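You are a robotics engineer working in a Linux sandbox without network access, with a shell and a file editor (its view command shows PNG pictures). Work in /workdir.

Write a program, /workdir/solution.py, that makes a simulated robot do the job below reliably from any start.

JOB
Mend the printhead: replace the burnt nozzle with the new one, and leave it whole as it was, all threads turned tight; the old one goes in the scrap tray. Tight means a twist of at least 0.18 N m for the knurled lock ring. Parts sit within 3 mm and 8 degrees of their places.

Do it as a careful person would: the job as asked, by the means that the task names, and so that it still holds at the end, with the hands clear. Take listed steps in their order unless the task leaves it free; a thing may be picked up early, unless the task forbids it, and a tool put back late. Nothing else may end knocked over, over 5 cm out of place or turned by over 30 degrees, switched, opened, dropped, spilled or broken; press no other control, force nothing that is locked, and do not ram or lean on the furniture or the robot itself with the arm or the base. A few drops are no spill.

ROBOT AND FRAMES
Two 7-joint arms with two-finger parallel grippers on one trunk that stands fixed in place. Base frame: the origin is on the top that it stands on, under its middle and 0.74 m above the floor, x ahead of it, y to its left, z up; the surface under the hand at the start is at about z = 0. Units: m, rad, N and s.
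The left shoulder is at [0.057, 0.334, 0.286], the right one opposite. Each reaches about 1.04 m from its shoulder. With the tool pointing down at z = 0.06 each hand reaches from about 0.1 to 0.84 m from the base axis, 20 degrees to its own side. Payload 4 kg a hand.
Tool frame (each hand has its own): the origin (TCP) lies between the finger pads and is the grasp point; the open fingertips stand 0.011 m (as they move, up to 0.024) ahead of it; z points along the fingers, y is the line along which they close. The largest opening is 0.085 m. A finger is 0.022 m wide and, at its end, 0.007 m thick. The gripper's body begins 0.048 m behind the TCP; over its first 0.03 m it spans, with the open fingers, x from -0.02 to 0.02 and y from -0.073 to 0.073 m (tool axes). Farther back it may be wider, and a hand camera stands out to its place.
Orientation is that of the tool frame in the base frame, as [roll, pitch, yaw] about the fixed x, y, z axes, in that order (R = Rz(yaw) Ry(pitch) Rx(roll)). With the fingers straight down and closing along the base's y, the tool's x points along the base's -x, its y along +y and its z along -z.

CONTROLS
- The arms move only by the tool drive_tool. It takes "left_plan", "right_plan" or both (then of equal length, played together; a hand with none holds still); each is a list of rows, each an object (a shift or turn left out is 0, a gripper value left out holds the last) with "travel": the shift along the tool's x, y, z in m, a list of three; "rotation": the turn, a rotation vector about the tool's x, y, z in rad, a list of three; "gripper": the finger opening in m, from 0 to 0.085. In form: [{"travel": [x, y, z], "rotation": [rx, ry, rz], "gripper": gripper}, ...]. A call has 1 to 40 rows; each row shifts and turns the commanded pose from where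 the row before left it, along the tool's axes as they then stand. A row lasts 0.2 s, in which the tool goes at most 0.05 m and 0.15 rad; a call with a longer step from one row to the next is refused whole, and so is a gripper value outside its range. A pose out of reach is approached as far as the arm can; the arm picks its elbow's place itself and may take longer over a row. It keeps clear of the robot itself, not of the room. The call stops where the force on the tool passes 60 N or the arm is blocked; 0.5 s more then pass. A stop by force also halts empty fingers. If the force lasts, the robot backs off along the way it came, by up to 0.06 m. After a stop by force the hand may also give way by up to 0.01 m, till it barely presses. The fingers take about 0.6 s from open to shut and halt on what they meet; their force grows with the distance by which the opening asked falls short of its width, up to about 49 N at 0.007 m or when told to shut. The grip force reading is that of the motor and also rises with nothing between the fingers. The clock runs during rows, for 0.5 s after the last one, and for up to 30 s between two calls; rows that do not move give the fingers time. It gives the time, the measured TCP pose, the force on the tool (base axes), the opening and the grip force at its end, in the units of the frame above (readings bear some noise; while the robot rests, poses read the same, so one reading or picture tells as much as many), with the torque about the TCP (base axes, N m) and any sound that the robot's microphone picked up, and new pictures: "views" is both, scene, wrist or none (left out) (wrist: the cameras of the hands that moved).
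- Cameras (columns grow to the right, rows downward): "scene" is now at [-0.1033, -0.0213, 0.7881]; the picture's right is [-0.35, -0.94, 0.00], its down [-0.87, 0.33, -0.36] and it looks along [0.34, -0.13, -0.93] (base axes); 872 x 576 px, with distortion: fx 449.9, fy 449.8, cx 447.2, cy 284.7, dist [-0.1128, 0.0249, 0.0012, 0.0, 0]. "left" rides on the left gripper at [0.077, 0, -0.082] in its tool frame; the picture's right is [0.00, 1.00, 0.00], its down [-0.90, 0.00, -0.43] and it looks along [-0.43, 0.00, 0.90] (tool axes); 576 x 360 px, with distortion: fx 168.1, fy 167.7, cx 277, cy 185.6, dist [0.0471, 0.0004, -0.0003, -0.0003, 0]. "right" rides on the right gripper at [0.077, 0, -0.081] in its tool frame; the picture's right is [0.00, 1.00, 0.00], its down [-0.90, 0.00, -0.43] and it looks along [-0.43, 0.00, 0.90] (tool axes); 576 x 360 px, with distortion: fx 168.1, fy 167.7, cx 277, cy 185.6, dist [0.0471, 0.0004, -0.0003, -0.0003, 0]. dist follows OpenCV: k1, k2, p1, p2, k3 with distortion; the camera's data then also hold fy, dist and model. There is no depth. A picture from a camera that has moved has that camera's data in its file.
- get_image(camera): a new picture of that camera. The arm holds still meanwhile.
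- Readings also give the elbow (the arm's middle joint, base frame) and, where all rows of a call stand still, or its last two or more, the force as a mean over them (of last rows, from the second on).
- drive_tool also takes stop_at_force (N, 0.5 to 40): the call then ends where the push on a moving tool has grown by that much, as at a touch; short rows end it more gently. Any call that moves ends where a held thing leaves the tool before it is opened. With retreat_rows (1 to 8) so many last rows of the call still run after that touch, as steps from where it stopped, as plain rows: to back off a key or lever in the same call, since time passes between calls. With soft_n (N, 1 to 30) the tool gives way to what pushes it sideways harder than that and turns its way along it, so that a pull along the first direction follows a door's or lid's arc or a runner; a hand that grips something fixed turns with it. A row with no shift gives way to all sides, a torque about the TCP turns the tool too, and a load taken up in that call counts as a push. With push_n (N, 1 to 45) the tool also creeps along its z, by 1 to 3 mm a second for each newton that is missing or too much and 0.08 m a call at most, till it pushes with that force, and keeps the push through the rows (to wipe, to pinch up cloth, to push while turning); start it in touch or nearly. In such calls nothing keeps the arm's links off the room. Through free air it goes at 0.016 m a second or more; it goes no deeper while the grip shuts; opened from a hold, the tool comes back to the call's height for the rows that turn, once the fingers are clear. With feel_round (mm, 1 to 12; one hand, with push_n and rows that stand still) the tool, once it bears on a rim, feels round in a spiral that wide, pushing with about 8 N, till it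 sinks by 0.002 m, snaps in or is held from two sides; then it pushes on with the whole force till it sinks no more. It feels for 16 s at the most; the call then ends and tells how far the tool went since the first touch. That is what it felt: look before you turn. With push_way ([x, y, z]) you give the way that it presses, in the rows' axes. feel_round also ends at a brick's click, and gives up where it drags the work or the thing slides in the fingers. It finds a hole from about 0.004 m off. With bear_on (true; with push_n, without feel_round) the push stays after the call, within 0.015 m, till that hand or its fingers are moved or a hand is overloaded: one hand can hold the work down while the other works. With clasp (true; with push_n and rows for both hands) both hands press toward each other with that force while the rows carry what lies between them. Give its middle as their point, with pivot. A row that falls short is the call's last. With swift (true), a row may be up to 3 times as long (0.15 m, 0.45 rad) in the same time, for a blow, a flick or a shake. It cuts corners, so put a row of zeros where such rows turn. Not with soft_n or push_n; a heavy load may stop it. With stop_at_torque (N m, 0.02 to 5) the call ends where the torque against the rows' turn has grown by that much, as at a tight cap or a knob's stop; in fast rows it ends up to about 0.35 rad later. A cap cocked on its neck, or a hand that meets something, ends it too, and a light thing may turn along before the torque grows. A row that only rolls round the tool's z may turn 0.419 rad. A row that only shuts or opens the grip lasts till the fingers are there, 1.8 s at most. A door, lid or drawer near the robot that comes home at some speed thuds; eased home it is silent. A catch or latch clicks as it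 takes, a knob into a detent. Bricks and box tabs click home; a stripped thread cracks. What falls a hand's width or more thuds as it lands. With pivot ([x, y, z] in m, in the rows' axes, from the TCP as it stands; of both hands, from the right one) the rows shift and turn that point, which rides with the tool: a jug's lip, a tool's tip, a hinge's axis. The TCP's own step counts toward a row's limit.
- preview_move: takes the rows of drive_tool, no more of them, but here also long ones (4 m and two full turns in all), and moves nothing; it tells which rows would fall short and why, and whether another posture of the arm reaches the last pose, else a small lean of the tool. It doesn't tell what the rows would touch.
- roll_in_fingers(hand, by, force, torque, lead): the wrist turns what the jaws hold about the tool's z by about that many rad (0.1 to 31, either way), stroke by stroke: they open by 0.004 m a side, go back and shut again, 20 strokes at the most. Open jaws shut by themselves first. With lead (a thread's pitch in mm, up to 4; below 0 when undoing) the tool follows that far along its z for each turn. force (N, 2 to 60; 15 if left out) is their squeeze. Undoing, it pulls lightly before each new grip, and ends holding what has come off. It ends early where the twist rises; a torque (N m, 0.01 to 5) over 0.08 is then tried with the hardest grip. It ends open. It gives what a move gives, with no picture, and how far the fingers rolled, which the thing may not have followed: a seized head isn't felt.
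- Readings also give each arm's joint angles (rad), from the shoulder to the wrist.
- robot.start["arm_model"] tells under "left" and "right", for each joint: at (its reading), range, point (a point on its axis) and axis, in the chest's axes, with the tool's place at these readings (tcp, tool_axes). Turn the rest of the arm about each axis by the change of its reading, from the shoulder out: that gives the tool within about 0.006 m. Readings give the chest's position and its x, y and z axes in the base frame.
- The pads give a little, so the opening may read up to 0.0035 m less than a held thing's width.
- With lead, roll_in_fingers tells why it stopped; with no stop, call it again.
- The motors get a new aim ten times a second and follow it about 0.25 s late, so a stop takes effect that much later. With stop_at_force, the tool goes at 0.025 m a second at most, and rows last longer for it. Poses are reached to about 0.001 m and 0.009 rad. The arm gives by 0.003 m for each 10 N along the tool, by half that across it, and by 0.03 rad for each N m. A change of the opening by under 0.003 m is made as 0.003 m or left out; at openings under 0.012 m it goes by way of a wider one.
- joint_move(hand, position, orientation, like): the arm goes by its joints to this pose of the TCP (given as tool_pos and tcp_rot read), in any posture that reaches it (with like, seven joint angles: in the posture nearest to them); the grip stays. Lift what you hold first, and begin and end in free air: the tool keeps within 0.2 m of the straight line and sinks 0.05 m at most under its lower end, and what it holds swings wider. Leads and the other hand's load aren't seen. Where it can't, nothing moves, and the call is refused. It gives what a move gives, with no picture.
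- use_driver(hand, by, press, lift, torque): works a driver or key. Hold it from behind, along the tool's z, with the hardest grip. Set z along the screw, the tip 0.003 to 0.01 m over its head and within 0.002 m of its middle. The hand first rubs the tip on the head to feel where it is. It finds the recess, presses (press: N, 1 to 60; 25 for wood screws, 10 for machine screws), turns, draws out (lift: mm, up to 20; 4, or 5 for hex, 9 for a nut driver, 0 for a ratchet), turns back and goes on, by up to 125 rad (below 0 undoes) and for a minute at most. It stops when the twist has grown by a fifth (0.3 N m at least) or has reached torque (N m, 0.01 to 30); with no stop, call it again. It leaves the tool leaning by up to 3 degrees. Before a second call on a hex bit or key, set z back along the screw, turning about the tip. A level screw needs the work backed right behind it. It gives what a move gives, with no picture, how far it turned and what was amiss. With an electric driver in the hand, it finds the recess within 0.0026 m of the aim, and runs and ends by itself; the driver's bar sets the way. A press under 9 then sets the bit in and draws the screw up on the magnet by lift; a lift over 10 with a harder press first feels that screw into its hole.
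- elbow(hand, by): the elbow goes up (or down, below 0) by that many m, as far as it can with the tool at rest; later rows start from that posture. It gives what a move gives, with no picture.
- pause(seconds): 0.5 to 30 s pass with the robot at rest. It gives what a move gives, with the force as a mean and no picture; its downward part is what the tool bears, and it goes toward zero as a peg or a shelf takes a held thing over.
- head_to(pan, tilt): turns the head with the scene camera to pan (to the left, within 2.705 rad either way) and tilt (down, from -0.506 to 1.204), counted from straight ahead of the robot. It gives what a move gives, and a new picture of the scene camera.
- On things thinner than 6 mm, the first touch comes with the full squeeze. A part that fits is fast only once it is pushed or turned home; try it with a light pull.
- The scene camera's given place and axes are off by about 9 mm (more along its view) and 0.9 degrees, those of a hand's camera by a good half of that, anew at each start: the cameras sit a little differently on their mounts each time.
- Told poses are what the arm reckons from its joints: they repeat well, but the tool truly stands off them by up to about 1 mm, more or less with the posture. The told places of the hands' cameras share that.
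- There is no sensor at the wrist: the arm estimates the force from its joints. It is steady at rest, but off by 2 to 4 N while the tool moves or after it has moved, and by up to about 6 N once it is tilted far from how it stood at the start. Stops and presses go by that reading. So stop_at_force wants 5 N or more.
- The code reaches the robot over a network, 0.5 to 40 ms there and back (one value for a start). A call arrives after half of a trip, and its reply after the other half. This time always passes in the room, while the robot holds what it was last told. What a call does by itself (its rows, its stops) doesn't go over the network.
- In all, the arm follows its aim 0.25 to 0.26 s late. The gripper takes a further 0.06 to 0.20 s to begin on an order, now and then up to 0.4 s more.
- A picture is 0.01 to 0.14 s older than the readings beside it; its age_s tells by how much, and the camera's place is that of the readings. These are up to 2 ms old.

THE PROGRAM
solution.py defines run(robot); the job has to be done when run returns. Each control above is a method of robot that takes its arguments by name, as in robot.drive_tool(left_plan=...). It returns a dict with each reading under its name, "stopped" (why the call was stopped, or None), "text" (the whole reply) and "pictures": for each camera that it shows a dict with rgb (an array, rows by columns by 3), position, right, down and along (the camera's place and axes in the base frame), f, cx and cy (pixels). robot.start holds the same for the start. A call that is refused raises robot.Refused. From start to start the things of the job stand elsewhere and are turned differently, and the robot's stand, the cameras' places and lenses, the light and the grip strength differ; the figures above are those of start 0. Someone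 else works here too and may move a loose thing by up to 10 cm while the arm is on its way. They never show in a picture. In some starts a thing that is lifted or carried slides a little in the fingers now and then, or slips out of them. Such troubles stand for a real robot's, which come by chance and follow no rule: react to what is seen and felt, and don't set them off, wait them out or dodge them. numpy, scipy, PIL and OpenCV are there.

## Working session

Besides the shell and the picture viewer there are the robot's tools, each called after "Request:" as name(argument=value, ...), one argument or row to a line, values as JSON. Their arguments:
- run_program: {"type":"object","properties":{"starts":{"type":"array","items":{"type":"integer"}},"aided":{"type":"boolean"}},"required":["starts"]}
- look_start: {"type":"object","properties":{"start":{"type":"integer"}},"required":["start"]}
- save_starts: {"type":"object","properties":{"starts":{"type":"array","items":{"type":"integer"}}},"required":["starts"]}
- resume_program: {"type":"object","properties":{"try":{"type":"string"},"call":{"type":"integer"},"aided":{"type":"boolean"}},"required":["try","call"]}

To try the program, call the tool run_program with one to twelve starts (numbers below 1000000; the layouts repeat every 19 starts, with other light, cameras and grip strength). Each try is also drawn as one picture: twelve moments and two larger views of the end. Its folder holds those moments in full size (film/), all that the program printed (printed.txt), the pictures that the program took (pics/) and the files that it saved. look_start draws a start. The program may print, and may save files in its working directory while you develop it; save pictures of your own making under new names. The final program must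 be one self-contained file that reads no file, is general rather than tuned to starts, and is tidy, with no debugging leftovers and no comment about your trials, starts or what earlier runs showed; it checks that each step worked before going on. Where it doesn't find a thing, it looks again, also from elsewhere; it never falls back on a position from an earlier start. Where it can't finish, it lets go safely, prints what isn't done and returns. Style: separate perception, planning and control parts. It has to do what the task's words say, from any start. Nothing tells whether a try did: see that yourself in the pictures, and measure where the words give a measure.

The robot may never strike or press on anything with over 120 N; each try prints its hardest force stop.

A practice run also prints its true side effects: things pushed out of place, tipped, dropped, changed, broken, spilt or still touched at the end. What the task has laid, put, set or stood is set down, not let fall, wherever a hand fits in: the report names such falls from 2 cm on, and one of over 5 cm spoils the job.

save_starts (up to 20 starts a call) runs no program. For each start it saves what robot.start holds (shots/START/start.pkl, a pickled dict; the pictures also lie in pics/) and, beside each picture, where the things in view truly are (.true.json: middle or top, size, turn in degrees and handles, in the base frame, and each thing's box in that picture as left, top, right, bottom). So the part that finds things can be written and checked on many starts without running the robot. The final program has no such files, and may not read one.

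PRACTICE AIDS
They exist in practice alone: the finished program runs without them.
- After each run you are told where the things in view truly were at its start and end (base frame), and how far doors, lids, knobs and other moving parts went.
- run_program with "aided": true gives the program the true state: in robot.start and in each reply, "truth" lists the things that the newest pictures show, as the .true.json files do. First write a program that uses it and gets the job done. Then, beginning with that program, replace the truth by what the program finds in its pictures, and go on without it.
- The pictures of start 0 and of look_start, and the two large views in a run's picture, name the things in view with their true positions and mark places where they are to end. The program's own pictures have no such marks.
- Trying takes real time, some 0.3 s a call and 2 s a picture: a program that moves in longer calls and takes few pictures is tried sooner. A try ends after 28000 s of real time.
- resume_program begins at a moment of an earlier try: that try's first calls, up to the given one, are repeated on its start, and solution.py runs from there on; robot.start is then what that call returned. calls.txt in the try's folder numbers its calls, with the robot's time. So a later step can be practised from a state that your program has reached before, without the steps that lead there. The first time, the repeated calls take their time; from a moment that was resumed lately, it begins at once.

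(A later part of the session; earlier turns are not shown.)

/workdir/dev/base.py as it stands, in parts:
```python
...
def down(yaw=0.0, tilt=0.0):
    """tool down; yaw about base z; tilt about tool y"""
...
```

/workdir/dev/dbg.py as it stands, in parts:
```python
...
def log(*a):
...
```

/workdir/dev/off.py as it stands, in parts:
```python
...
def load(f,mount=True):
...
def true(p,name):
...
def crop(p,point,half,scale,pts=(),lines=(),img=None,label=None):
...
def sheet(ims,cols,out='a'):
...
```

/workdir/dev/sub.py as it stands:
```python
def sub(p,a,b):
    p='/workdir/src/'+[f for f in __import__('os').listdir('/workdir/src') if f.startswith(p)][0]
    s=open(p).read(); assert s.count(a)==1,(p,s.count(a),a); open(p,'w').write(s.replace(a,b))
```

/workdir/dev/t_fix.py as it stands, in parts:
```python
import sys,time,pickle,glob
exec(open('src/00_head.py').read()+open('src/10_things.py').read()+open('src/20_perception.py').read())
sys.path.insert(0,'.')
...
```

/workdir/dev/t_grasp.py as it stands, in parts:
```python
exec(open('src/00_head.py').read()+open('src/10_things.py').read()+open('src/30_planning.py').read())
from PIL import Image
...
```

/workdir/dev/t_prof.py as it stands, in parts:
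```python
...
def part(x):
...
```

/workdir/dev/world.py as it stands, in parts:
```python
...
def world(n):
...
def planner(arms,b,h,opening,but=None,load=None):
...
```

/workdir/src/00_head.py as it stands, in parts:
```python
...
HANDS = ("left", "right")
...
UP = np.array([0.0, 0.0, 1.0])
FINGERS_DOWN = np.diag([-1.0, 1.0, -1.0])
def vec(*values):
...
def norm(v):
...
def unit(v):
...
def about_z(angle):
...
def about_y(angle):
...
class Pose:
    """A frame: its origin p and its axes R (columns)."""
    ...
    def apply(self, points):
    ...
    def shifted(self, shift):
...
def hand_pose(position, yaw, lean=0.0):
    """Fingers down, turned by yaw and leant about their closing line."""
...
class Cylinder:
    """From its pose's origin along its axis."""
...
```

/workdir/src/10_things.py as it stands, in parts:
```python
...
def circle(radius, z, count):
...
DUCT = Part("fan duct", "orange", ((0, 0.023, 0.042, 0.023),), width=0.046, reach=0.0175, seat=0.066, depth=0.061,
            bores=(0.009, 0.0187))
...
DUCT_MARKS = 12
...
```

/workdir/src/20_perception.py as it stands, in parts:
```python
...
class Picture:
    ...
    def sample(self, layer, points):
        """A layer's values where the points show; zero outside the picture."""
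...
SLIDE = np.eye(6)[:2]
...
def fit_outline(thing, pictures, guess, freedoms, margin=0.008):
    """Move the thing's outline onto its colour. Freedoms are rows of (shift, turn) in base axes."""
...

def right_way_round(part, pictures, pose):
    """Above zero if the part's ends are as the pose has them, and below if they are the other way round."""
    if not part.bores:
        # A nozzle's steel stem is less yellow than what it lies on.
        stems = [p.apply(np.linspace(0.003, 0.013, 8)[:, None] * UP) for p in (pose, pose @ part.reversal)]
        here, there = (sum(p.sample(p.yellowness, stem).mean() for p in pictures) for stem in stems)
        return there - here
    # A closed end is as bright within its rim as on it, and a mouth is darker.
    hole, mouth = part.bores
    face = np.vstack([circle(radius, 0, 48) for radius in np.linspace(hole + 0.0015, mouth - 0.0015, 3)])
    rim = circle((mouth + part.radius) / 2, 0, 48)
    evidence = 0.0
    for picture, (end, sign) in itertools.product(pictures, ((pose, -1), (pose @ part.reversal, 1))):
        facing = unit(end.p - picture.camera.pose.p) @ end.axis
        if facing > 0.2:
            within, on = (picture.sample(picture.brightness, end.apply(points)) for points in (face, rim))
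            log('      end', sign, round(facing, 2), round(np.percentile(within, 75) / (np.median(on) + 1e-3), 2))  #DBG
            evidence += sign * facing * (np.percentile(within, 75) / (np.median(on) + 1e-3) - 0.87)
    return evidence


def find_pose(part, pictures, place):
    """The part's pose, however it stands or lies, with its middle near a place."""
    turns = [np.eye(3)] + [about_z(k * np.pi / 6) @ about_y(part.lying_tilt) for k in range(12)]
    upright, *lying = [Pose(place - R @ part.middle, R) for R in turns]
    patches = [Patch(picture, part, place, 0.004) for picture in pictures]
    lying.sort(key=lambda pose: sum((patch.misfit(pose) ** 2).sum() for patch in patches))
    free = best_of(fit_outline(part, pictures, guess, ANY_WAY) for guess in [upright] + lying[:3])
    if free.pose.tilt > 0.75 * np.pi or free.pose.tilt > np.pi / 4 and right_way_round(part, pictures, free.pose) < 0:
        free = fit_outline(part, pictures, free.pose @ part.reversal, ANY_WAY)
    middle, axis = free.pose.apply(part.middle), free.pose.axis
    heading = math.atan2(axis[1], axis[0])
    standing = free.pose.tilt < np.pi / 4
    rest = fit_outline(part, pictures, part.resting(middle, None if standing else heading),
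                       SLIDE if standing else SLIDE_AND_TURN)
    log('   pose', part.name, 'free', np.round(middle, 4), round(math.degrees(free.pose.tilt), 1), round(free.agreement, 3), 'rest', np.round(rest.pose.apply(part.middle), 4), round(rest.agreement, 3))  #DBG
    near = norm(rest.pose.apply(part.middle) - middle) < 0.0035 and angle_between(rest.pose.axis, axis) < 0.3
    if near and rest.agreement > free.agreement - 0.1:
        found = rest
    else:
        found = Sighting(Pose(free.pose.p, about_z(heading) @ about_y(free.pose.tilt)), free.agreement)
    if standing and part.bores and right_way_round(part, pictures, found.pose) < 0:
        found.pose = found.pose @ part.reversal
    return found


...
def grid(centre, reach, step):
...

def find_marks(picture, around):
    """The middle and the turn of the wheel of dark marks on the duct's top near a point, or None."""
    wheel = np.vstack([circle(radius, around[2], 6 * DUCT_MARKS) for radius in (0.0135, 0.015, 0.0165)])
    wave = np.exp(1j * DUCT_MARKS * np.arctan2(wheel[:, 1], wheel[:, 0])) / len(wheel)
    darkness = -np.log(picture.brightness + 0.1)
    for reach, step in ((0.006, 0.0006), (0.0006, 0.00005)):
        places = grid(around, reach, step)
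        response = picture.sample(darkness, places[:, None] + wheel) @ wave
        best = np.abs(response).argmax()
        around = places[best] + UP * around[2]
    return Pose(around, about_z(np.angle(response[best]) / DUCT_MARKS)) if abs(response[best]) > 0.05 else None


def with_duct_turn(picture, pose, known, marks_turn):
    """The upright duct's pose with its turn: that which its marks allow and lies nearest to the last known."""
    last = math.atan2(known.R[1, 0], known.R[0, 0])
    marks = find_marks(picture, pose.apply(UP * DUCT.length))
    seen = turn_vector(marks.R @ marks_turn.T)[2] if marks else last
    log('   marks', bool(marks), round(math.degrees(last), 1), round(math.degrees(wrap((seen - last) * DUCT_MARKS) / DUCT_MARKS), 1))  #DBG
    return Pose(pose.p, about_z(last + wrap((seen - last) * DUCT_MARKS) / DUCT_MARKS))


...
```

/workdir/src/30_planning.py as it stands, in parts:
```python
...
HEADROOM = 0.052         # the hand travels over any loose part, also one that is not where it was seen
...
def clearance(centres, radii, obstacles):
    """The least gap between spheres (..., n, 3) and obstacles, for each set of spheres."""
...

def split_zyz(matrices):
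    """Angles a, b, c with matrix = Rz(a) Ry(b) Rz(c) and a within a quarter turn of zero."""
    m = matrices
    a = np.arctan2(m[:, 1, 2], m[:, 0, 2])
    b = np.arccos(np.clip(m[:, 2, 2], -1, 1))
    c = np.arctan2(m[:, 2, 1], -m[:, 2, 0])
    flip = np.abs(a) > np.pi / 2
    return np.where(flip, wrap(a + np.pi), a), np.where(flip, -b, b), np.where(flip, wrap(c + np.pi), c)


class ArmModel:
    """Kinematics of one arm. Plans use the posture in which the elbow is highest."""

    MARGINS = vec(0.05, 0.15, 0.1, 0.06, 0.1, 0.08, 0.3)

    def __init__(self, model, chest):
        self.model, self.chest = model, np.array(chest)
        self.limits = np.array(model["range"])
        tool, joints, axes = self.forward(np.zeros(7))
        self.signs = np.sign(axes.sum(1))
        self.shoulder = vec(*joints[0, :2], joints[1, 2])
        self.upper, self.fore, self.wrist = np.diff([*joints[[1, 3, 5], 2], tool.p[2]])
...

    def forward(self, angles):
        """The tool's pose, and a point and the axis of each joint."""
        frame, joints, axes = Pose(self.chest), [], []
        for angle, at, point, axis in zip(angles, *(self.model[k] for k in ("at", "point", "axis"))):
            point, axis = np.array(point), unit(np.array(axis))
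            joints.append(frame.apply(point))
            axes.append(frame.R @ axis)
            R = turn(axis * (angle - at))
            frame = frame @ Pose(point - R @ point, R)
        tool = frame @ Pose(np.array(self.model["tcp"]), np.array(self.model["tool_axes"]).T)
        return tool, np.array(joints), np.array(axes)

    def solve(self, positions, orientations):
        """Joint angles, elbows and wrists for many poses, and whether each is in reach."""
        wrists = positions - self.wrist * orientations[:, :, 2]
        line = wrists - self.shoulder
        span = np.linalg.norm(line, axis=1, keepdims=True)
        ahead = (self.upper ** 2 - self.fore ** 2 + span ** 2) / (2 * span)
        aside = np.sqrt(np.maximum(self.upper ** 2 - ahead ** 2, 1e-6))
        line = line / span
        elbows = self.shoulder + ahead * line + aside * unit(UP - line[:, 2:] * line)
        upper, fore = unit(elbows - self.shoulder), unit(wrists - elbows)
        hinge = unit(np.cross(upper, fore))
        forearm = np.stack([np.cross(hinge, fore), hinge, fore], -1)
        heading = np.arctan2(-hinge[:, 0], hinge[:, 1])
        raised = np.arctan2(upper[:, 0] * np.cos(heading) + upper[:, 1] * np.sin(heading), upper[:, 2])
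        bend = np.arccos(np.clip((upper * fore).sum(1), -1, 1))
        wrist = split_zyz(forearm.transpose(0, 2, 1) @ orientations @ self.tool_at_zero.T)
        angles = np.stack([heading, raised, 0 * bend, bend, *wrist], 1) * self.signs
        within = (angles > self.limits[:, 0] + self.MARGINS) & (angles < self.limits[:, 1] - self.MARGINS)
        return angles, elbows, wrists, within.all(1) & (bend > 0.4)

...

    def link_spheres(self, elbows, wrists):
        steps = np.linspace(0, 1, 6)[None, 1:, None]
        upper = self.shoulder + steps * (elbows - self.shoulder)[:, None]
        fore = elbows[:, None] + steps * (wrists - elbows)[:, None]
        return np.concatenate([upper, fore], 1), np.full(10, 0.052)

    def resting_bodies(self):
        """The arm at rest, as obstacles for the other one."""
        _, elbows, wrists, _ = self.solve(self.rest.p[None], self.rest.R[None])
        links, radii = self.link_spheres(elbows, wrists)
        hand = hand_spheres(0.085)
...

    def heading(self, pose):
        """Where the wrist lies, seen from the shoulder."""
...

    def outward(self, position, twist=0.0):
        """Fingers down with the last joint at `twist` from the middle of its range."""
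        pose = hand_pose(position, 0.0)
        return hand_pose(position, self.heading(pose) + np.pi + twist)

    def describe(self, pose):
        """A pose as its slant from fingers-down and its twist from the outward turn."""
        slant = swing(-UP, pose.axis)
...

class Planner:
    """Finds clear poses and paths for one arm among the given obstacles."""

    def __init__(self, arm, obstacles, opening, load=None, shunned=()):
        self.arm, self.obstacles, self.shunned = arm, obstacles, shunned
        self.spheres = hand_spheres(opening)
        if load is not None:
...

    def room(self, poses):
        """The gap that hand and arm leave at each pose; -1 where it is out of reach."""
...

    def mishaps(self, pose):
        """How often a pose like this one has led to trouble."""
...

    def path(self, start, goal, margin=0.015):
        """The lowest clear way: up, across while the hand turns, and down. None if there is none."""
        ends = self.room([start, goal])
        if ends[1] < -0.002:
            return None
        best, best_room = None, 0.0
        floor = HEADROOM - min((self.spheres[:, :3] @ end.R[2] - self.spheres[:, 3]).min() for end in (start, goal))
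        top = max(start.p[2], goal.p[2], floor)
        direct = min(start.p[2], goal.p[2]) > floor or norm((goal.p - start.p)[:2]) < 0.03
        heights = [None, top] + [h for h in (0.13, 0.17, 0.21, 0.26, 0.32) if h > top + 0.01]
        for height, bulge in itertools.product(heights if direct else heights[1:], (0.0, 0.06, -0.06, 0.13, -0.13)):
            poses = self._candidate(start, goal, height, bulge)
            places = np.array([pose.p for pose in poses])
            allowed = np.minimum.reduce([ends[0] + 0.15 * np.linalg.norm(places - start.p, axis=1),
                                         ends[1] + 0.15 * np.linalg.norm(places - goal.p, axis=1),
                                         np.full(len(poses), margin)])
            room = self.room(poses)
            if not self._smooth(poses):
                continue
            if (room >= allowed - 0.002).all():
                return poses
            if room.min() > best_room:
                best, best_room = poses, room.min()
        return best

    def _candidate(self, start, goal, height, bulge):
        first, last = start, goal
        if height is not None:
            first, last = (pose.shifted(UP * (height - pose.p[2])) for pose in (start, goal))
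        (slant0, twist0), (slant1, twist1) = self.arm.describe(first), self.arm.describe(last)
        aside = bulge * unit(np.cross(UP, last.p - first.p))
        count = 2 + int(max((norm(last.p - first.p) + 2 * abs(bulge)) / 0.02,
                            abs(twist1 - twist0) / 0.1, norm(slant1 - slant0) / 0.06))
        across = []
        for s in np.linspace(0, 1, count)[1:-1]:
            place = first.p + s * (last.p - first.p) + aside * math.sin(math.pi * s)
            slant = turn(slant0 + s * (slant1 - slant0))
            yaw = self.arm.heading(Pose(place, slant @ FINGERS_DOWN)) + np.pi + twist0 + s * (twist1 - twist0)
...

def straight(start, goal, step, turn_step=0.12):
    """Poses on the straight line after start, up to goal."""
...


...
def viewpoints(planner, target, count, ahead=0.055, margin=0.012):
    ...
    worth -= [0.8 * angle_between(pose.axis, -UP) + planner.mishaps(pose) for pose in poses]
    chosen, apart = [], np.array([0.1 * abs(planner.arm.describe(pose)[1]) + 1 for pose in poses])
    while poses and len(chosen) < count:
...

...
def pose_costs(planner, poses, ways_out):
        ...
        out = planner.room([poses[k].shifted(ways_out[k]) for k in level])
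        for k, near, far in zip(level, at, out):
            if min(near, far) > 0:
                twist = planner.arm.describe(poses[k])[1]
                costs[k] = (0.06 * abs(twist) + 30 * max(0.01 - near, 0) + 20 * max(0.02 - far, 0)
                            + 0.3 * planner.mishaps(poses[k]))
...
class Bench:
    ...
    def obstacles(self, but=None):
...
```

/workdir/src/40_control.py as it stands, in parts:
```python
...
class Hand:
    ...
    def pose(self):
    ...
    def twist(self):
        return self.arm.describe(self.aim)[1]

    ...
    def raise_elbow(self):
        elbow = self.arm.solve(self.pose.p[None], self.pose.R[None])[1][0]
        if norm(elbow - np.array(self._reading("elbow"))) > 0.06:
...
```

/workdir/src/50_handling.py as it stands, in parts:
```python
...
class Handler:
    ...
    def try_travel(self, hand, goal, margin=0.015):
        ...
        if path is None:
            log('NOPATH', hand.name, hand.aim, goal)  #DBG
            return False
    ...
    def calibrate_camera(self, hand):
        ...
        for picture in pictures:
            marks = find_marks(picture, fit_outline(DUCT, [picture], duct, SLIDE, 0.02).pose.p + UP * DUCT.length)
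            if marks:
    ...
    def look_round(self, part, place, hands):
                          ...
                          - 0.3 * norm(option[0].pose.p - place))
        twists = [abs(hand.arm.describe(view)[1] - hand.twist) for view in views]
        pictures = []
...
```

Request:
run_program(
  starts=[1,4],
  aided=true,
)

```text
start 1: the program ran to its end; ended at 467 s after 173 calls; force stops 0; side effects: head duct is still touched; picture: runs/017_start1/film.png
truly, at the start (base frame, m): new nozzle middle [0.18, 0.06, 0.023], turned 156.0 degrees; fan duct middle [0.34, 0.115, 0.087], turned -90.0 degrees; burnt nozzle middle [0.34, 0.115, 0.097], turned -90.0 degrees; scrap tray top [0.34, -0.125, 0.004], turned -90.0 degrees; nozzle holder middle [0.32, 0.305, 0.014], turned -90.0 degrees; scrap tray middle [0.34, -0.125, 0.013], turned -90.0 degrees; printhead leaflet middle [0.653, 0.112, 0.133], turned -88.0 degrees
truly, at the end (base frame, m): new nozzle middle [0.18, 0.06, 0.023], turned 156.0 degrees; knurled lock ring middle [0.441, -0.005, 0.007], turned 121.0 degrees; fan duct middle [0.502, 0.183, 0.132], turned -91.0 degrees; burnt nozzle middle [0.34, 0.115, 0.097], turned -90.0 degrees; scrap tray top [0.34, -0.125, 0.004], turned -90.0 degrees; printhead leaflet middle [0.653, 0.112, 0.133], turned -88.0 degrees; nozzle holder middle [0.32, 0.305, 0.014], turned -90.0 degrees; scrap tray middle [0.34, -0.125, 0.013], turned -90.0 degrees
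Trouble: there is no clear way for the left hand.
Trouble: there is no clear way for the left hand.
Trouble: there is no clear way for the left hand.
Trouble: there is no clear way for the left hand.
Trouble: there is no clear way for the left hand.
EXC Trouble('it failed too often')

start 4: the program ran to its end; ended at 314 s after 108 calls; force stops 0; side effects: none; picture: runs/017_start4/film.png
truly, at the start (base frame, m): new nozzle middle [0.281, -0.077, 0.023], turned -176.0 degrees; knurled lock ring middle [0.24, 0.065, 0.094], turned -90.0 degrees; fan duct middle [0.24, 0.065, 0.087], turned -90.0 degrees; burnt nozzle middle [0.24, 0.065, 0.097], turned -90.0 degrees; scrap tray top [0.24, -0.175, 0.004], turned -90.0 degrees; printhead leaflet middle [0.489, -0.027, 0.133], turned -82.0 degrees; scrap tray middle [0.24, -0.175, 0.013], turned -90.0 degrees; nozzle holder middle [0.22, 0.255, 0.014], turned -90.0 degrees
truly, at the end (base frame, m): new nozzle middle [0.281, -0.077, 0.023], turned -176.0 degrees; knurled lock ring middle [0.338, 0.025, 0.015], turned -180.0 degrees; fan duct middle [0.101, 0.105, 0.021], turned -60.0 degrees; burnt nozzle middle [0.24, 0.065, 0.097], turned -90.0 degrees; scrap tray top [0.24, -0.175, 0.004], turned -90.0 degrees; scrap tray middle [0.24, -0.175, 0.013], turned -90.0 degrees; printhead leaflet middle [0.489, -0.027, 0.133], turned -82.0 degrees; nozzle holder middle [0.22, 0.255, 0.014], turned -90.0 degrees
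Trouble: there is no clear way for the right hand.
Trouble: there is no clear way for the right hand.
Trouble: there is no clear way for the right hand.
Trouble: there is no clear way for the right hand.
Trouble: there is no clear way for the right hand.
EXC Trouble('it failed too often')
```

```bash
cd /workdir && dev/L 017 1 "STEP lock ring lie" 400 | grep -v -E "picture|drive . n[0-9]+ p .* g 0\.[0-9] $" | cut -c1-170 | head -90; echo; dev/L 017 4 "STEP lock ring lie" 400 | grep -v -E "picture|drive . n[0-9]+ p .* g 0\.[0-9] $" | cut -c1-170 | head -50
```

```text
STEP lock ring lie
 pose lock ring free [0.4618 0.1948 0.0075] 2.2 0.928 rest [0.4618 0.1949 0.0065] 0.918
 end 1 0.87 1.04
 end 1 0.87 1.06
 end 1 0.87 1.01
LOCATED lock ring 0.4618 0.1949 0.0065 tilt 0.0 head 0 | true [0.46, 0.195, 0.007] 0 -137.0 age 0 err [ 1.8 -0.1 -0.5]
GRASP lock ring [('left', 1.74), ('right', 1.58)] (array([-7., 4., 28.]), 30)
 #91 291.9 drive r n9 sf9 p 0.4556 0.1984 0.0283 F [-1.1, 1.7, -0.9] w 0.0504 g 0.1 
 check lock ring 0.95 [ 0.2 0.1 -0.1]
 #93 292.9 drive r n1 p 0.4558 0.1996 0.0286 F [-0.5, 1.7, -1.0] w 0.0291 g 47.6 
 #94 295.0 drive r n8 p 0.4554 0.1990 0.0578 F [0.1, 0.9, -1.2] w 0.0291 g 47.6 HOLDERR [ 1.6 -0.3 -1.3] tilt 0/0 
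 #95 302.5 drive r n33 p 0.4493 -0.0244 0.0506 F [1.1, 1.9, 0.9] w 0.0291 g 47.9 HOLDERR [ 1. -0.9 -0.2] tilt 90/90 
 #98 305.1 drive r n1 p 0.4493 -0.0245 0.0473 F [0.1, 4.0, -0.2] w 0.0291 g 47.6 HOLDERR [ 0.5 -0.9 0.2] tilt 90/90 
 #99 306.1 drive r n2 p 0.4503 -0.0257 0.0421 F [1.0, 3.5, 0.3] w 0.0291 g 48.1 HOLDERR [ 0.8 -0.8 0.3] tilt 90/90 
 #100 308.6 drive r n10 sf8 p 0.4504 -0.0258 0.0217 F [0.2, -0.1, 3.0] w 0.0291 g 48.2 HOLDERR [ 1.1 -0.8 0.2] tilt 90/90 ['TOUCH']
LOWERED lock ring [ 0.6 -0.5 -0.9]
STEP lock ring down
 end 1 0.34 0.91
 end 1 0.27 0.92
 end -1 0.3 0.95
 pose lock ring free [ 0.4424 -0.0057 0.0146] 90.9 0.929 rest [ 0.4423 -0.0056 0.015 ] 0.927
LOCATED lock ring 0.4423 -0.0056 0.0150 tilt 90.0 head 115 | true [0.441, -0.005, 0.015] 90 -158.0 age 0 err [ 1.3 -0.6 0. ]
GRASP lock ring [('left', 1.86), ('right', 1.5)] (array([ -8., 0., -15.]), 150)
 #117 350.7 drive r n9 sf9 p 0.4504 -0.0251 0.0231 F [0.1, 1.8, 0.2] w 0.0504 g 0.0 
 check lock ring 0.94 [-0.4 0.2 -0.7]
 #119 351.9 drive r n1 p 0.4502 -0.0247 0.0232 F [0.1, 1.6, 0.7] w 0.0291 g 47.8 
 #120 354.1 drive r n8 p 0.4505 -0.0246 0.0535 F [-0.3, 2.7, 0.4] w 0.0291 g 47.6 HOLDERR [ 0.3 -0.4 1.1] tilt 90/90 
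 #121 359.2 drive r n23 p 0.4463 0.0008 0.0556 F [-0.2, 1.5, 0.9] w 0.0291 g 47.8 HOLDERR [-0.8 -1.1 0.5] tilt 2/180 
 #124 361.1 drive r n1 p 0.4468 0.0012 0.0510 F [1.5, 1.3, 1.1] w 0.0291 g 48.0 HOLDERR [-0.6 -0.4 0.8] tilt 2/180 
 #125 361.9 drive r n1 p 0.4471 -0.0000 0.0471 F [1.5, 1.5, 0.8] w 0.0291 g 48.3 HOLDERR [-0.6 -0.7 0.9] tilt 2/180 
 #126 364.5 drive r n10 sf8 p 0.4473 0.0006 0.0276 F [0.9, 2.1, -0.3] w 0.0291 g 47.4 HOLDERR [-0.1 -0.5 0.1] tilt 1/180 ['TOUCH']
LOWERED lock ring [-0. -0.4 0.5]
STEP stand lock ring
 pose lock ring free [ 0.4421 -0.0057 0.0073] 0.8 0.924 rest [ 0.4423 -0.0057 0.0065] 0.919
 end 1 0.86 1.02
 end 1 0.87 1.06
 end 1 0.87 1.02
LOCATED lock ring 0.4423 -0.0057 0.0065 tilt 0.0 head 0 | true [0.441, -0.005, 0.007] 0 121.0 age 0 err [ 1.3 -0.7 -0.5]
STEP fan duct lie
 pose fan duct free [0.503 0.1799 0.0216] 2.6 0.939 rest [0.5034 0.1803 0.021 ] 0.935
 end 1 0.56 0.85
 end 1 0.98 0.91
 end 1 0.73 0.82
 pose fan duct free [0.5028 0.1799 0.0215] 0.1 0.929 rest [0.5028 0.1799 0.021 ] 0.929
 end 1 0.83 0.81
 end 1 0.81 0.83
 end 1 0.83 0.84
LOCATED fan duct 0.5028 0.1799 0.0210 tilt 180.0 head 0 | true [0.501, 0.181, 0.021] 0 -91.0 age 0 err [ 1.8 -1.1 0. ]
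GRASP fan duct [('left', 0.41), ('right', 0.74)] (array([-2., -2., 1.]), 165)
 pose fan duct free [0.5025 0.1817 0.0213] 0.3 0.931 rest [0.5025 0.1817 0.021 ] 0.931
 end 1 0.82 0.82
 end 1 0.82 0.83
 end 1 0.82 0.81
LOCATED fan duct 0.5025 0.1817 0.0210 tilt 180.0 head 0 | true [0.501, 0.181, 0.021] 0 -91.0 age 0 err [1.5 0.7 0. ]
GRASP fan duct [('left', 0.41), ('right', 0.74)] (array([-2., -2., 1.]), 165)
 #165 457.2 drive l n9 sf9 p 0.5054 0.1794 0.0409 F [1.0, 0.7, 2.7] w 0.0663 g 0.0 
 check fan duct 0.94 [-1. 0.9 0.3]
 #167 458.4 drive l n1 p 0.5055 0.1793 0.0409 F [1.0, 0.5, 2.9] w 0.0459 g 47.3 
 #168 460.6 drive l n8 p 0.5050 0.1797 0.0708 F [0.8, -0.9, 1.0] w 0.0459 g 47.8 HOLDERR [ 0. 0.5 -0.1] tilt 0/180 
NOPATH left Pose(p=array([0.50494549, 0.17921385, 0.07109019]), R=array([[ 6.83012702e-01, -7.07106781e-01, -1.83012702e-01],
 [-6.83012702e-01, -7.07106781e-01, 1.83012702e-01],
 [-2.58819045e-01, -4.69314794e-17, -9.65925826e-01]])) Pose(p=array([0.47388024, 0.11357357, 0.0548207 ]), R=array([[ 0.10237606, -0.92387028, 0.36875851],
 [-0.23585811, -0.3826796 , -0.89326775],
 [ 0.96637989, 0.00447454, -0.25707953]]))
TROUBLE there is no clear way for the left hand
 #169 461.8 drive l n2 p 0.5055 0.1795 0.0914 F [1.5, 1.3, 0.8] w 0.0459 g 47.8 HOLDERR [-0.6 0.7 -0.4] tilt 0/180 
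NOPATH left Pose(p=array([0.50494549, 0.17921385, 0.09109019]), R=array([[ 6.83012702e-01, -7.07106781e-01, -1.83012702e-01],
 [-6.83012702e-01, -7.07106781e-01, 1.83012702e-01],
 [-2.58819045e-01, -4.69314794e-17, -9.65925826e-01]])) Pose(p=array([0.47388024, 0.11357357, 0.0548207 ]), R=array([[ 0.10237606, -0.92387028, 0.36875851],
 [-0.23585811, -0.3826796 , -0.89326775],
 [ 0.96637989, 0.00447454, -0.25707953]]))
TROUBLE there is no clear way for the left hand
 #170 463.0 drive l n2 p 0.5049 0.1792 0.1110 F [0.7, -0.5, -0.1] w 0.0459 g 47.7 HOLDERR [-0.2 0.1 0.2] tilt 0/180 
NOPATH left Pose(p=array([0.50494549, 0.17921385, 0.11109019]), R=array([[ 6.83012702e-01, -7.07106781e-01, -1.83012702e-01],
 [-6.83012702e-01, -7.07106781e-01, 1.83012702e-01],
 [-2.58819045e-01, -4.69314794e-17, -9.65925826e-01]])) Pose(p=array([0.47388024, 0.11357357, 0.0548207 ]), R=array([[ 0.10237606, -0.92387028, 0.36875851],
 [-0.23585811, -0.3826796 , -0.89326775],
 [ 0.96637989, 0.00447454, -0.25707953]]))
TROUBLE there is no clear way for the left hand
 #171 464.2 drive l n2 p 0.5044 0.1795 0.1316 F [2.9, 0.6, 1.7] w 0.0459 g 47.5 HOLDERR [-0.4 0.7 -0.2] tilt 0/180 
NOPATH left Pose(p=array([0.50494549, 0.17921385, 0.13109019]), R=array([[ 6.83012702e-01, -7.07106781e-01, -1.83012702e-01],
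 [-6.83012702e-01, -7.07106781e-01, 1.83012702e-01],
 [-2.58819045e-01, -4.69314794e-17, -9.65925826e-01]])) Pose(p=array([0.47388024, 0.11357357, 0.0548207 ]), R=array([[ 0.10237606, -0.92387028, 0.36875851],
 [-0.23585811, -0.3826796 , -0.89326775],
 [ 0.96637989, 0.00447454, -0.25707953]]))
TROUBLE there is no clear way for the left hand
 #172 465.5 drive l n2 p 0.5045 0.1797 0.1515 F [1.6, 0.7, 2.3] w 0.0459 g 48.0 HOLDERR [ 0.3 0.2 -0.5] tilt 0/180 
NOPATH left Pose(p=array([0.50494549, 0.17921385, 0.15109019]), R=array([[ 6.83012702e-01, -7.07106781e-01, -1.83012702e-01],
 [-6.83012702e-01, -7.07106781e-01, 1.83012702e-01],
 [-2.58819045e-01, -4.69314794e-17, -9.65925826e-01]])) Pose(p=array([0.47388024, 0.11357357, 0.0548207 ]), R=array([[ 0.10237606, -0.92387028, 0.36875851],

STEP lock ring lie
 fixture nozzle holder 3 0.94 [0.221 0.255]
 pose lock ring free [0.3219 0.2248 0.007 ] 0.5 0.928 rest [0.322 0.2248 0.0065] 0.924
 end 1 0.84 1.03
 end 1 0.84 1.12
 end 1 0.84 1.06
LOCATED lock ring 0.3220 0.2248 0.0065 tilt 0.0 head 0 | true [0.321, 0.224, 0.007] 0 -148.0 age 0 err [ 1. 0.8 -0.5]
GRASP lock ring [('left', inf), ('right', 1.58)] (array([-8., 0., 28.]), 30)
 #94 290.1 drive r n9 sf9 p 0.3150 0.2242 0.0269 F [-0.2, 0.7, 0.7] w 0.05 g 0.1 
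 check lock ring 0.95 [ 0.3 0.3 -0.2]
 #96 291.2 drive r n1 p 0.3149 0.2241 0.0270 F [-0.2, 0.7, 1.1] w 0.03 g 47.3 
 #97 293.4 drive r n8 p 0.3144 0.2247 0.0570 F [-1.6, 0.6, -1.4] w 0.03 g 46.9 HOLDERR [ 0.6 -0.7 0.2] tilt 0/0 
 #98 299.7 drive r n28 p 0.3406 0.0050 0.0490 F [-1.0, -0.5, -0.1] w 0.03 g 46.6 HOLDERR [ 0.6 0.4 -1. ] tilt 90/90 
 #100 300.6 drive r n2 p 0.3404 0.0041 0.0420 F [0.7, 0.8, -0.3] w 0.03 g 46.7 HOLDERR [ 0.6 0.6 -1. ] tilt 90/90 
 #101 303.2 drive r n10 sf8 p 0.3407 0.0048 0.0214 F [0.2, -0.1, 0.8] w 0.03 g 46.7 HOLDERR [ 0.4 0.3 -0.6] tilt 90/90 ['TOUCH']
LOWERED lock ring [ 0.1 0. -0.7]
STEP lock ring down
NOPATH right Pose(p=array([ 0.34066739, -0.02987707, 0.0413374 ]), R=array([[-1.59683045e-03, 9.99998393e-01, 8.15304998e-04],
 [ 4.98435664e-01, 8.91077260e-05, 8.66926687e-01],
 [ 8.66925221e-01, 1.79071202e-03, -4.98435005e-01]])) Pose(p=array([0.33609141, 0.02338768, 0.072 ]), R=array([[-0.92387953, -0.38268343, 0. ],
 [-0.38268343, 0.92387953, 0. ],
 [ 0. , 0. , -1. ]]))
NOPATH right Pose(p=array([ 0.34066739, -0.02987707, 0.0413374 ]), R=array([[-1.59683045e-03, 9.99998393e-01, 8.15304998e-04],
 [ 4.98435664e-01, 8.91077260e-05, 8.66926687e-01],
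 [ 8.66925221e-01, 1.79071202e-03, -4.98435005e-01]])) Pose(p=array([0.3453302 , 0.02721451, 0.072 ]), R=array([[ 0.92387953, 0.38268343, 0. ],
 [ 0.38268343, -0.92387953, 0. ],
 [ 0. , 0. , -1. ]]))
NOPATH right Pose(p=array([ 0.34066739, -0.02987707, 0.0413374 ]), R=array([[-1.59683045e-03, 9.99998393e-01, 8.15304998e-04],
 [ 4.98435664e-01, 8.91077260e-05, 8.66926687e-01],
 [ 8.66925221e-01, 1.79071202e-03, -4.98435005e-01]])) Pose(p=array([0.34262422, 0.0206817 , 0.072 ]), R=array([[ 0.38268343, -0.92387953, 0. ],
 [-0.92387953, -0.38268343, 0. ],
 [ 0. , 0. , -1. ]]))
NOPATH right Pose(p=array([ 0.34066739, -0.02987707, 0.0413374 ]), R=array([[-1.59683045e-03, 9.99998393e-01, 8.15304998e-04],
 [ 4.98435664e-01, 8.91077260e-05, 8.66926687e-01],
 [ 8.66925221e-01, 1.79071202e-03, -4.98435005e-01]])) Pose(p=array([ 0.3799, -0.3899, 0.3259]), R=array([[ 0.98287219, -0.18428854, 0. ],
 [-0.18428854, -0.98287219, 0. ],
 [ 0. , 0. , -1. ]]))
TROUBLE there is no clear way for the right hand
STEP lock ring down
NOPATH right Pose(p=array([ 0.34063478, -0.06455413, 0.0612748 ]), R=array([[-1.59683045e-03, 9.99998393e-01, 8.15304998e-04],
 [ 4.98435664e-01, 8.91077260e-05, 8.66926687e-01],
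 [ 8.66925221e-01, 1.79071202e-03, -4.98435005e-01]])) Pose(p=array([0.33609141, 0.02338768, 0.072 ]), R=array([[-0.92387953, -0.38268343, 0. ],
 [-0.38268343, 0.92387953, 0. ],
 [ 0. , 0. , -1. ]]))
NOPATH right Pose(p=array([ 0.34063478, -0.06455413, 0.0612748 ]), R=array([[-1.59683045e-03, 9.99998393e-01, 8.15304998e-04],
 [ 4.98435664e-01, 8.91077260e-05, 8.66926687e-01],
 [ 8.66925221e-01, 1.79071202e-03, -4.98435005e-01]])) Pose(p=array([0.3453302 , 0.02721451, 0.072 ]), R=array([[ 0.92387953, 0.38268343, 0. ],
 [ 0.38268343, -0.92387953, 0. ],
 [ 0. , 0. , -1. ]]))
NOPATH right Pose(p=array([ 0.34063478, -0.06455413, 0.0612748 ]), R=array([[-1.59683045e-03, 9.99998393e-01, 8.15304998e-04],
```

```bash
cd /workdir && python3 - <<'E'
exec(open('/workdir/dev/off.py').read())
ims=[]
fs=sorted(glob.glob('runs/017_start1/*look_round*'))
print([f[16:19] for f in fs])
for f in fs:
    k=int(f[16:19])
    if 100<k<117: p=load(f); ims.append(crop(p,np.array(true(p,'knurled lock ring')['centre']),32,4))
    if k>140: p=load(f); ims.append(crop(p,np.array(true(p,'fan duct')['centre'])+UP*.01,43,3)[:256,:256])
for k in (117,118):
  for f in glob.glob(f'runs/017_start1/{k}*'): p=load(f); ims.append(crop(p,np.array(true(p,'knurled lock ring')['centre']),32,4))
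sheet(ims[:15],5)
st=pickle.load(open('shots/0/start.pkl','rb')); print(st['arm_model']['left']['range'],st['arm_model']['right']['range'])
E
```

```text
['037', '039', '042', '082', '084', '087', '105', '108', '111', '131', '133', '136', '138', '141', '144', '146', '148', '150', '154', '157', '160']
[[-3.05433, 3.05433], [-2.19911, 2.19911], [-3.05433, 3.05433], [0.03491, 2.53073], [-3.05433, 3.05433], [-2.04204, 2.04204], [-3.05433, 3.05433]] [[-3.05433, 3.05433], [-2.19911, 2.19911], [-3.05433, 3.05433], [0.03491, 2.53073], [-3.05433, 3.05433], [-2.04204, 2.04204], [-3.05433, 3.05433]]
```

View /workdir/pics/a.png

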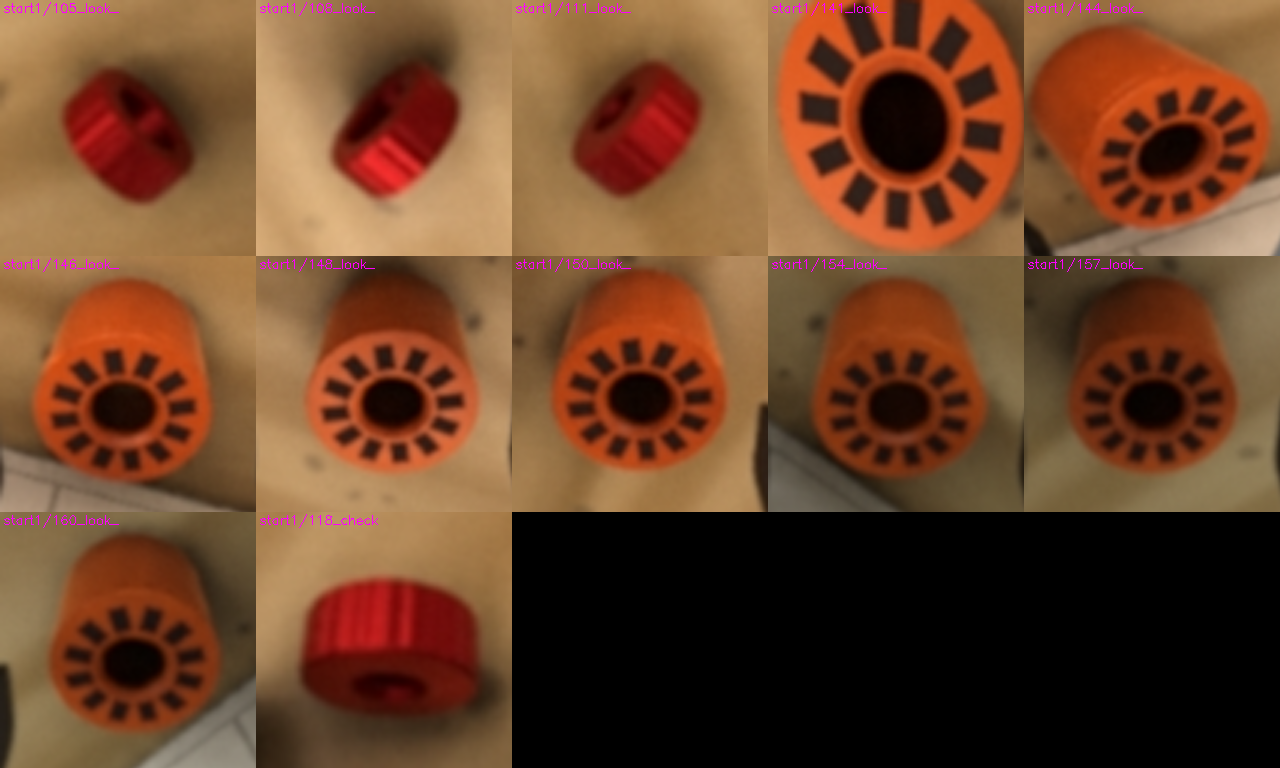

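```bash
cd /workdir && python3 - <<'E'
exec(open('/workdir/dev/sub.py').read())
s=open('src/20_perception.py').read()
a=s.index('def right_way_round'); b=s.index('def find_pose')
s=s[:a]+'''def looks_like_top(part, picture, face):
    """Above zero if this end of a hollow part is its top, and below if it is its dark, wide mouth."""
    if part is DUCT:
        return 1 if find_marks(picture, face) else -1
    hole, mouth = part.bores
    within, rim = (picture.sample(picture.brightness, face.apply(circle(radius, 0, 48)))
                   for radius in ((hole + mouth) / 2, (mouth + part.radius) / 2))
    log('      end', round(within.mean() / (rim.mean() + 1e-3), 2))  #DBG
    return within.mean() / (rim.mean() + 1e-3) - 0.88


def right_way_round(part, pictures, pose):
    """Above zero if the part's ends are as the pose has them, and below if they are the other way round."""
    evidence = 0.0
    for picture, (end, sign) in itertools.product(pictures, ((pose, -1), (pose @ part.reversal, 1))):
        if part.bores:
            facing = unit(end.p - picture.camera.pose.p) @ end.axis
            log('      facing', sign, round(facing, 2)) if facing > 0.2 else 0  #DBG
            evidence += sign * facing * looks_like_top(part, picture, end) if facing > 0.2 else 0
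        else:
            # A nozzle's steel stem is less yellow than what it lies on.
            stem = end.apply(np.linspace(0.003, 0.013, 8)[:, None] * UP)
            evidence += sign * picture.sample(picture.yellowness, stem).mean()
    return evidence


'''+s[b:]
a=s.index('def find_marks'); b=s.index('def with_duct_turn')
s=s[:a]+'''def find_marks(picture, face):
    """The pose of the wheel of dark marks on the duct's top, in a plane and near its origin, or None."""
    wheel = np.vstack([circle(radius, 0, 6 * DUCT_MARKS) for radius in (0.0135, 0.015, 0.0165)])
    wave = np.exp(1j * DUCT_MARKS * np.arctan2(wheel[:, 1], wheel[:, 0])) / len(wheel)
    darkness, middle = -np.log(picture.brightness + 0.1), np.zeros(3)
    for reach, step in ((0.006, 0.0006), (0.0006, 0.00005)):
        places = grid(middle, reach, step)
        response = picture.sample(darkness, face.apply(places[:, None] + wheel)) @ wave
        best = np.abs(response).argmax()
        middle = places[best]
    log('      wheel', round(abs(response[best]), 3))  #DBG
    if abs(response[best]) < 0.07:
        return None
    return face @ Pose(middle, about_z(np.angle(response[best]) / DUCT_MARKS))


'''+s[b:]
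s=s.replace("find_marks(picture, pose.apply(UP * DUCT.length))","find_marks(picture, Pose(pose.apply(UP * DUCT.length)))")
open('src/20_perception.py','w').write(s)
sub('50','''marks = find_marks(picture, fit_outline(DUCT, [picture], duct, SLIDE, 0.02).pose.p + UP * DUCT.length)''','''marks = find_marks(picture, fit_outline(DUCT, [picture], duct, SLIDE, 0.02).pose.shifted(UP * DUCT.length))''')

s=open('src/30_planning.py').read()
a=s.index('def split_zyz'); b=s.index('class ArmModel')
s=s[:a]+s[b:]
a=s.index('    MARGINS = '); b=s.index('    def forward')
s=s[:a]+'''    MARGINS = vec(0.05, 0.15, 0.1, 0.06, 0.7, 0.08, 0.3)
    LEAST_BENDS = vec(0.4, 0.3)      # of elbow and wrist

    def __init__(self, model, chest):
        self.model, self.chest = model, np.array(chest)
        tool, joints, axes = self.forward(np.zeros(7))
        self.signs = np.sign(axes.sum(1))
        self.low, self.high = np.sort(np.array(model["range"]).T * self.signs, 0) + [self.MARGINS, -self.MARGINS]
        self.low[[3, 5]] = self.LEAST_BENDS
        self.shoulder = vec(*joints[0, :2], joints[1, 2])
        self.upper, self.fore, self.wrist = np.diff([*joints[[1, 3, 5], 2], tool.p[2]])
        self.tool_at_zero = tool.R
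        self.pillar = Cylinder(Pose(self.shoulder * (1, 1, 0)), 0.055, self.shoulder[2] + 0.05)
        self.rest = self.outward(self.shoulder + vec(0.32, 0.06 * np.sign(self.shoulder[1]), 0.04))

'''+s[b:]
a=s.index('    def solve('); b=s.index('    def link_spheres')
s=s[:a]+'''    def solve(self, poses):
        """For many poses: the joint angles (about z and y in turn), elbows, wrists, and whether it is in reach."""
        orientations = np.array([pose.R for pose in poses])
        wrists = np.array([pose.p for pose in poses]) - self.wrist * orientations[:, :, 2]
        line = wrists - self.shoulder
        span = np.linalg.norm(line, axis=1, keepdims=True)
        ahead = (self.upper ** 2 - self.fore ** 2 + span ** 2) / (2 * span)
        aside = np.sqrt(np.maximum(self.upper ** 2 - ahead ** 2, 1e-6))
        line = line / span
        elbows = self.shoulder + ahead * line + aside * unit(UP - line[:, 2:] * line)
        upper, fore = unit(elbows - self.shoulder), unit(wrists - elbows)
        hinge = unit(np.cross(upper, fore))
        heading = np.arctan2(-hinge[:, 0], hinge[:, 1])
        raised = np.arctan2(upper[:, 0] * np.cos(heading) + upper[:, 1] * np.sin(heading), upper[:, 2])
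        bend = np.arccos(np.clip((upper * fore).sum(1), -1, 1))
        m = np.stack([np.cross(hinge, fore), hinge, fore], 1) @ orientations @ self.tool_at_zero.T
        angles = np.stack([heading, raised, 0 * bend, bend, np.arctan2(m[:, 1, 2], m[:, 0, 2]),
                           np.arccos(np.clip(m[:, 2, 2], -1, 1)), np.arctan2(m[:, 2, 1], -m[:, 2, 0])], 1)
        return angles, elbows, wrists, ((angles > self.low) & (angles < self.high)).all(1)

    def poses(self, angles):
        """The tool's poses at joint angles such as solve gives."""
        upper = Rotation.from_euler("ZY", angles[:, :2])
        fore = upper * Rotation.from_rotvec(angles[:, 3:4] * (0, 1, 0))
        hand = fore * Rotation.from_euler("ZYZ", angles[:, 4:])
        places = self.shoulder + self.upper * upper.apply(UP) + self.fore * fore.apply(UP) + self.wrist * hand.apply(UP)
        return [Pose(p, R @ self.tool_at_zero) for p, R in zip(places, hand.as_matrix())]

    def posture(self, pose):
        """The joints' readings at a pose."""
        return self.solve([pose])[0][0] * self.signs

    def twist(self, pose):
        return self.posture(pose)[6]

'''+s[b:]
s=s.replace("self.solve(self.rest.p[None], self.rest.R[None])","self.solve([self.rest])")
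a=s.index('    def heading('); b=s.index('class Planner')
s=s[:a]+'''    def outward(self, position, twist=0.0):
        """Fingers down with the last joint at `twist` from the middle of its range."""
        line = position - self.shoulder
        return hand_pose(position, math.atan2(line[1], line[0]) + np.pi + twist)


'''+s[b:]
a=s.index('    def room('); b=s.index('    def mishaps')
s=s[:a]+'''    def gaps(self, poses):
        """The gap that hand and arm leave at each pose."""
        _, elbows, wrists, _ = self.arm.solve(poses)
        hand = np.array([pose.apply(self.spheres[:, :3]) for pose in poses])
        return np.minimum(clearance(hand, self.spheres[:, 3], self.obstacles + [self.arm.pillar]),
                          clearance(*self.arm.link_spheres(elbows, wrists), self.obstacles))

    def room(self, poses):
        """The same, but -1 at poses out of reach."""
        in_reach, room = self.arm.solve(poses)[3], np.full(len(poses), -1.0)
        if in_reach.any():
            room[in_reach] = self.gaps(list(itertools.compress(poses, in_reach)))
        return room

'''+s[b:]
a=s.index('    def path('); b=s.index('def straight')
s=s[:a]+'''    def path(self, start, goal, margin=0.015):
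        """The lowest clear way: up, across by the joints, and down. None if there is none."""
        if self.room([goal])[0] < -0.002:
            return None
        ends = self.gaps([start, goal])
        floor = HEADROOM - min((self.spheres[:, :3] @ end.R[2] - self.spheres[:, 3]).min() for end in (start, goal))
        lowest = 0.0 if norm((goal.p - start.p)[:2]) < 0.03 else floor
        best, best_gap = None, 0.0
        for height, detour in itertools.product((lowest, floor + 0.04, 0.16, 0.2, 0.25, 0.31), self.DETOURS):
            first, last = self._raised(start, height), self._raised(goal, height)
            poses = straight(start, first, 0.02) + self._across(first, last, detour) + straight(last, goal, 0.02)
            places, gaps = np.array([pose.p for pose in poses]), self.gaps(poses)
            wanted = [gap + 0.2 * np.linalg.norm(places - end.p, axis=1) for gap, end in zip(ends, (start, goal))]
            if not self.arm.solve(poses)[3][1:].all() and any(detour):
                continue
            if (gaps > np.minimum(np.minimum(*wanted), margin) - 0.002).all():
                return poses
            if gaps.min() > best_gap:
                best, best_gap = poses, gaps.min()
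        return best

    def _raised(self, pose, height):
        """The pose brought up to a height, or as near to it as the arm can."""
        way = [pose] + straight(pose, pose.shifted(UP * max(height - pose.p[2], 0)), 0.01)
        return way[np.cumprod(self.arm.solve(way)[3][1:]).sum()]

    def _across(self, first, last, detour):
        """Poses from one to the other by the joints. The detour bends shoulder and elbow on the way."""
        here, there = self.arm.solve([first, last])[0]
        bump = vec(0, detour[0], 0, detour[1], 0, -sum(detour), 0)
        count = 1 + int(max((norm(last.p - first.p) + norm(bump)) / 0.022, np.abs(there - here).max() / 0.11))
        steps = np.linspace(0, 1, count + 1)[1:-1, None]
        between = self.arm.poses(here + steps * (there - here) + np.sin(np.pi * steps) * bump) if count > 1 else []
        return between + [last]


'''+s[b:]
s=s.replace('''    """Finds clear poses and paths for one arm among the given obstacles."""
''','''    """Finds clear poses and paths for one arm among the given obstacles."""

    DETOURS = ((0, 0), (-0.1, 0), (0.1, -0.35), (-0.2, 0.2))
''')
s=s.replace("planner.arm.describe(pose)[1]","planner.arm.twist(pose)").replace("key=lambda pose: planner.arm.twist(pose))","key=planner.arm.twist)")
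s=s.replace('''        for k, near, far in zip(level, at, out):
            if min(near, far) > 0:
                twist = planner.arm.describe(poses[k])[1]
''','''        for k, near, far in zip(level, at, out):
            if min(near, far) > 0:
                twist = planner.arm.twist(poses[k])
''')
open('src/30_planning.py','w').write(s)
sub('40','self.arm.describe(self.aim)[1]','self.arm.twist(self.aim)')
sub('40','self.arm.solve(self.pose.p[None], self.pose.R[None])[1][0]','self.arm.solve([self.pose])[1][0]')
sub('50','hand.arm.describe(view)[1]','hand.arm.twist(view)')
sub('50',"log('NOPATH', hand.name, hand.aim, goal)","log('NOPATH', hand.name, *[(np.round(q.p, 3).tolist(), np.round(hand.arm.posture(q), 2).tolist()) for q in (hand.aim, goal)])")
E
grep -n "describe\|heading(" src/*.py
cat > dev/t_path.py <<'E'
exec(open('/workdir/dev/world.py').read())
rng=np.random.default_rng(0); bad=0; N=0; T0=time.time(); lows=[]
for n in range(19):
    arms,b,T=world(n)
    for h in HANDS:
        pl=planner(arms,b,h,0.06); a=arms[h]
        q=a.solve([a.rest])[0]; assert norm(a.poses(q)[0].p-a.rest.p)<1e-6 and np.allclose(a.poses(q)[0].R,a.rest.R,atol=1e-6)
        if n==0: print(a.low,a.high,a.twist(a.outward(vec(.3,0,.1),1.5)))
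        P=[Pose(vec(rng.uniform(.08,.55),rng.uniform(-.3,.35),rng.uniform(.04,.16)),about_z(rng.uniform(-3.2,3.2))@FINGERS_DOWN@about_y(rng.choice([0,0,.5,-.5,.8,-.8,1.05,-1.05,1.5]))) for _ in range(60)]
        P=[p for p,r in zip(P,pl.room(P)) if r>0.004][:9]+[a.rest]
        for s,g in zip(P,P[1:]):
            path=pl.path(s,g); N+=1
            if path is None: bad+=1; print(n,h,np.round(s.p,2),np.round(a.posture(s),1),np.round(g.p,2),np.round(a.posture(g),1))
            else: lows.append((pl.gaps(path).min(),len(path),max(p.p[2] for p in path)))
print(bad,N,(time.time()-T0)/N,np.percentile(lows,[2,10,50,90,100],0))
E
python3 dev/t_path.py
```

```text
Traceback (most recent call last):
  File "/workdir/dev/t_path.py", line 7, in <module>
    q=a.solve([a.rest])[0]; assert norm(a.poses(q)[0].p-a.rest.p)<1e-6 and np.allclose(a.poses(q)[0].R,a.rest.R,atol=1e-6)
                                   ^^^^^^^^^^^^^^^^^^^^^^^^^^^^^^^^^^^^^^^^^^^^^^^^^^^^^^^^^^^^^^^^^^^^^^^^^^^^^^^^^^^^^^^
AssertionError
```

```bash
cd /workdir && python3 - <<'E'
exec(open('/workdir/dev/world.py').read())
arms,b,T=world(0); a=arms['left']
q=a.solve([a.rest])[0]; p=a.poses(q)[0]; print(q,p.p-a.rest.p,np.round(p.R-a.rest.R,6),a.tool_at_zero)
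E
```

```text
[[ 1.85347950e-01  4.58080260e-02  0.00000000e+00  1.75211079e+00
   7.94419230e-05  1.34366919e+00 -1.48521616e-04]] [-3.00067115e-06  2.38106403e-05  9.30945987e-10] [[ 0.  0.  0.]
 [ 0. -0. -0.]
 [ 0. -0. -0.]] [[-1.00000004e+00  1.30636008e-04  4.62643529e-06]
 [-1.30626368e-04 -1.00000004e+00 -7.74310358e-05]
 [ 4.64632091e-06 -7.74016426e-05  1.00000001e+00]]
```

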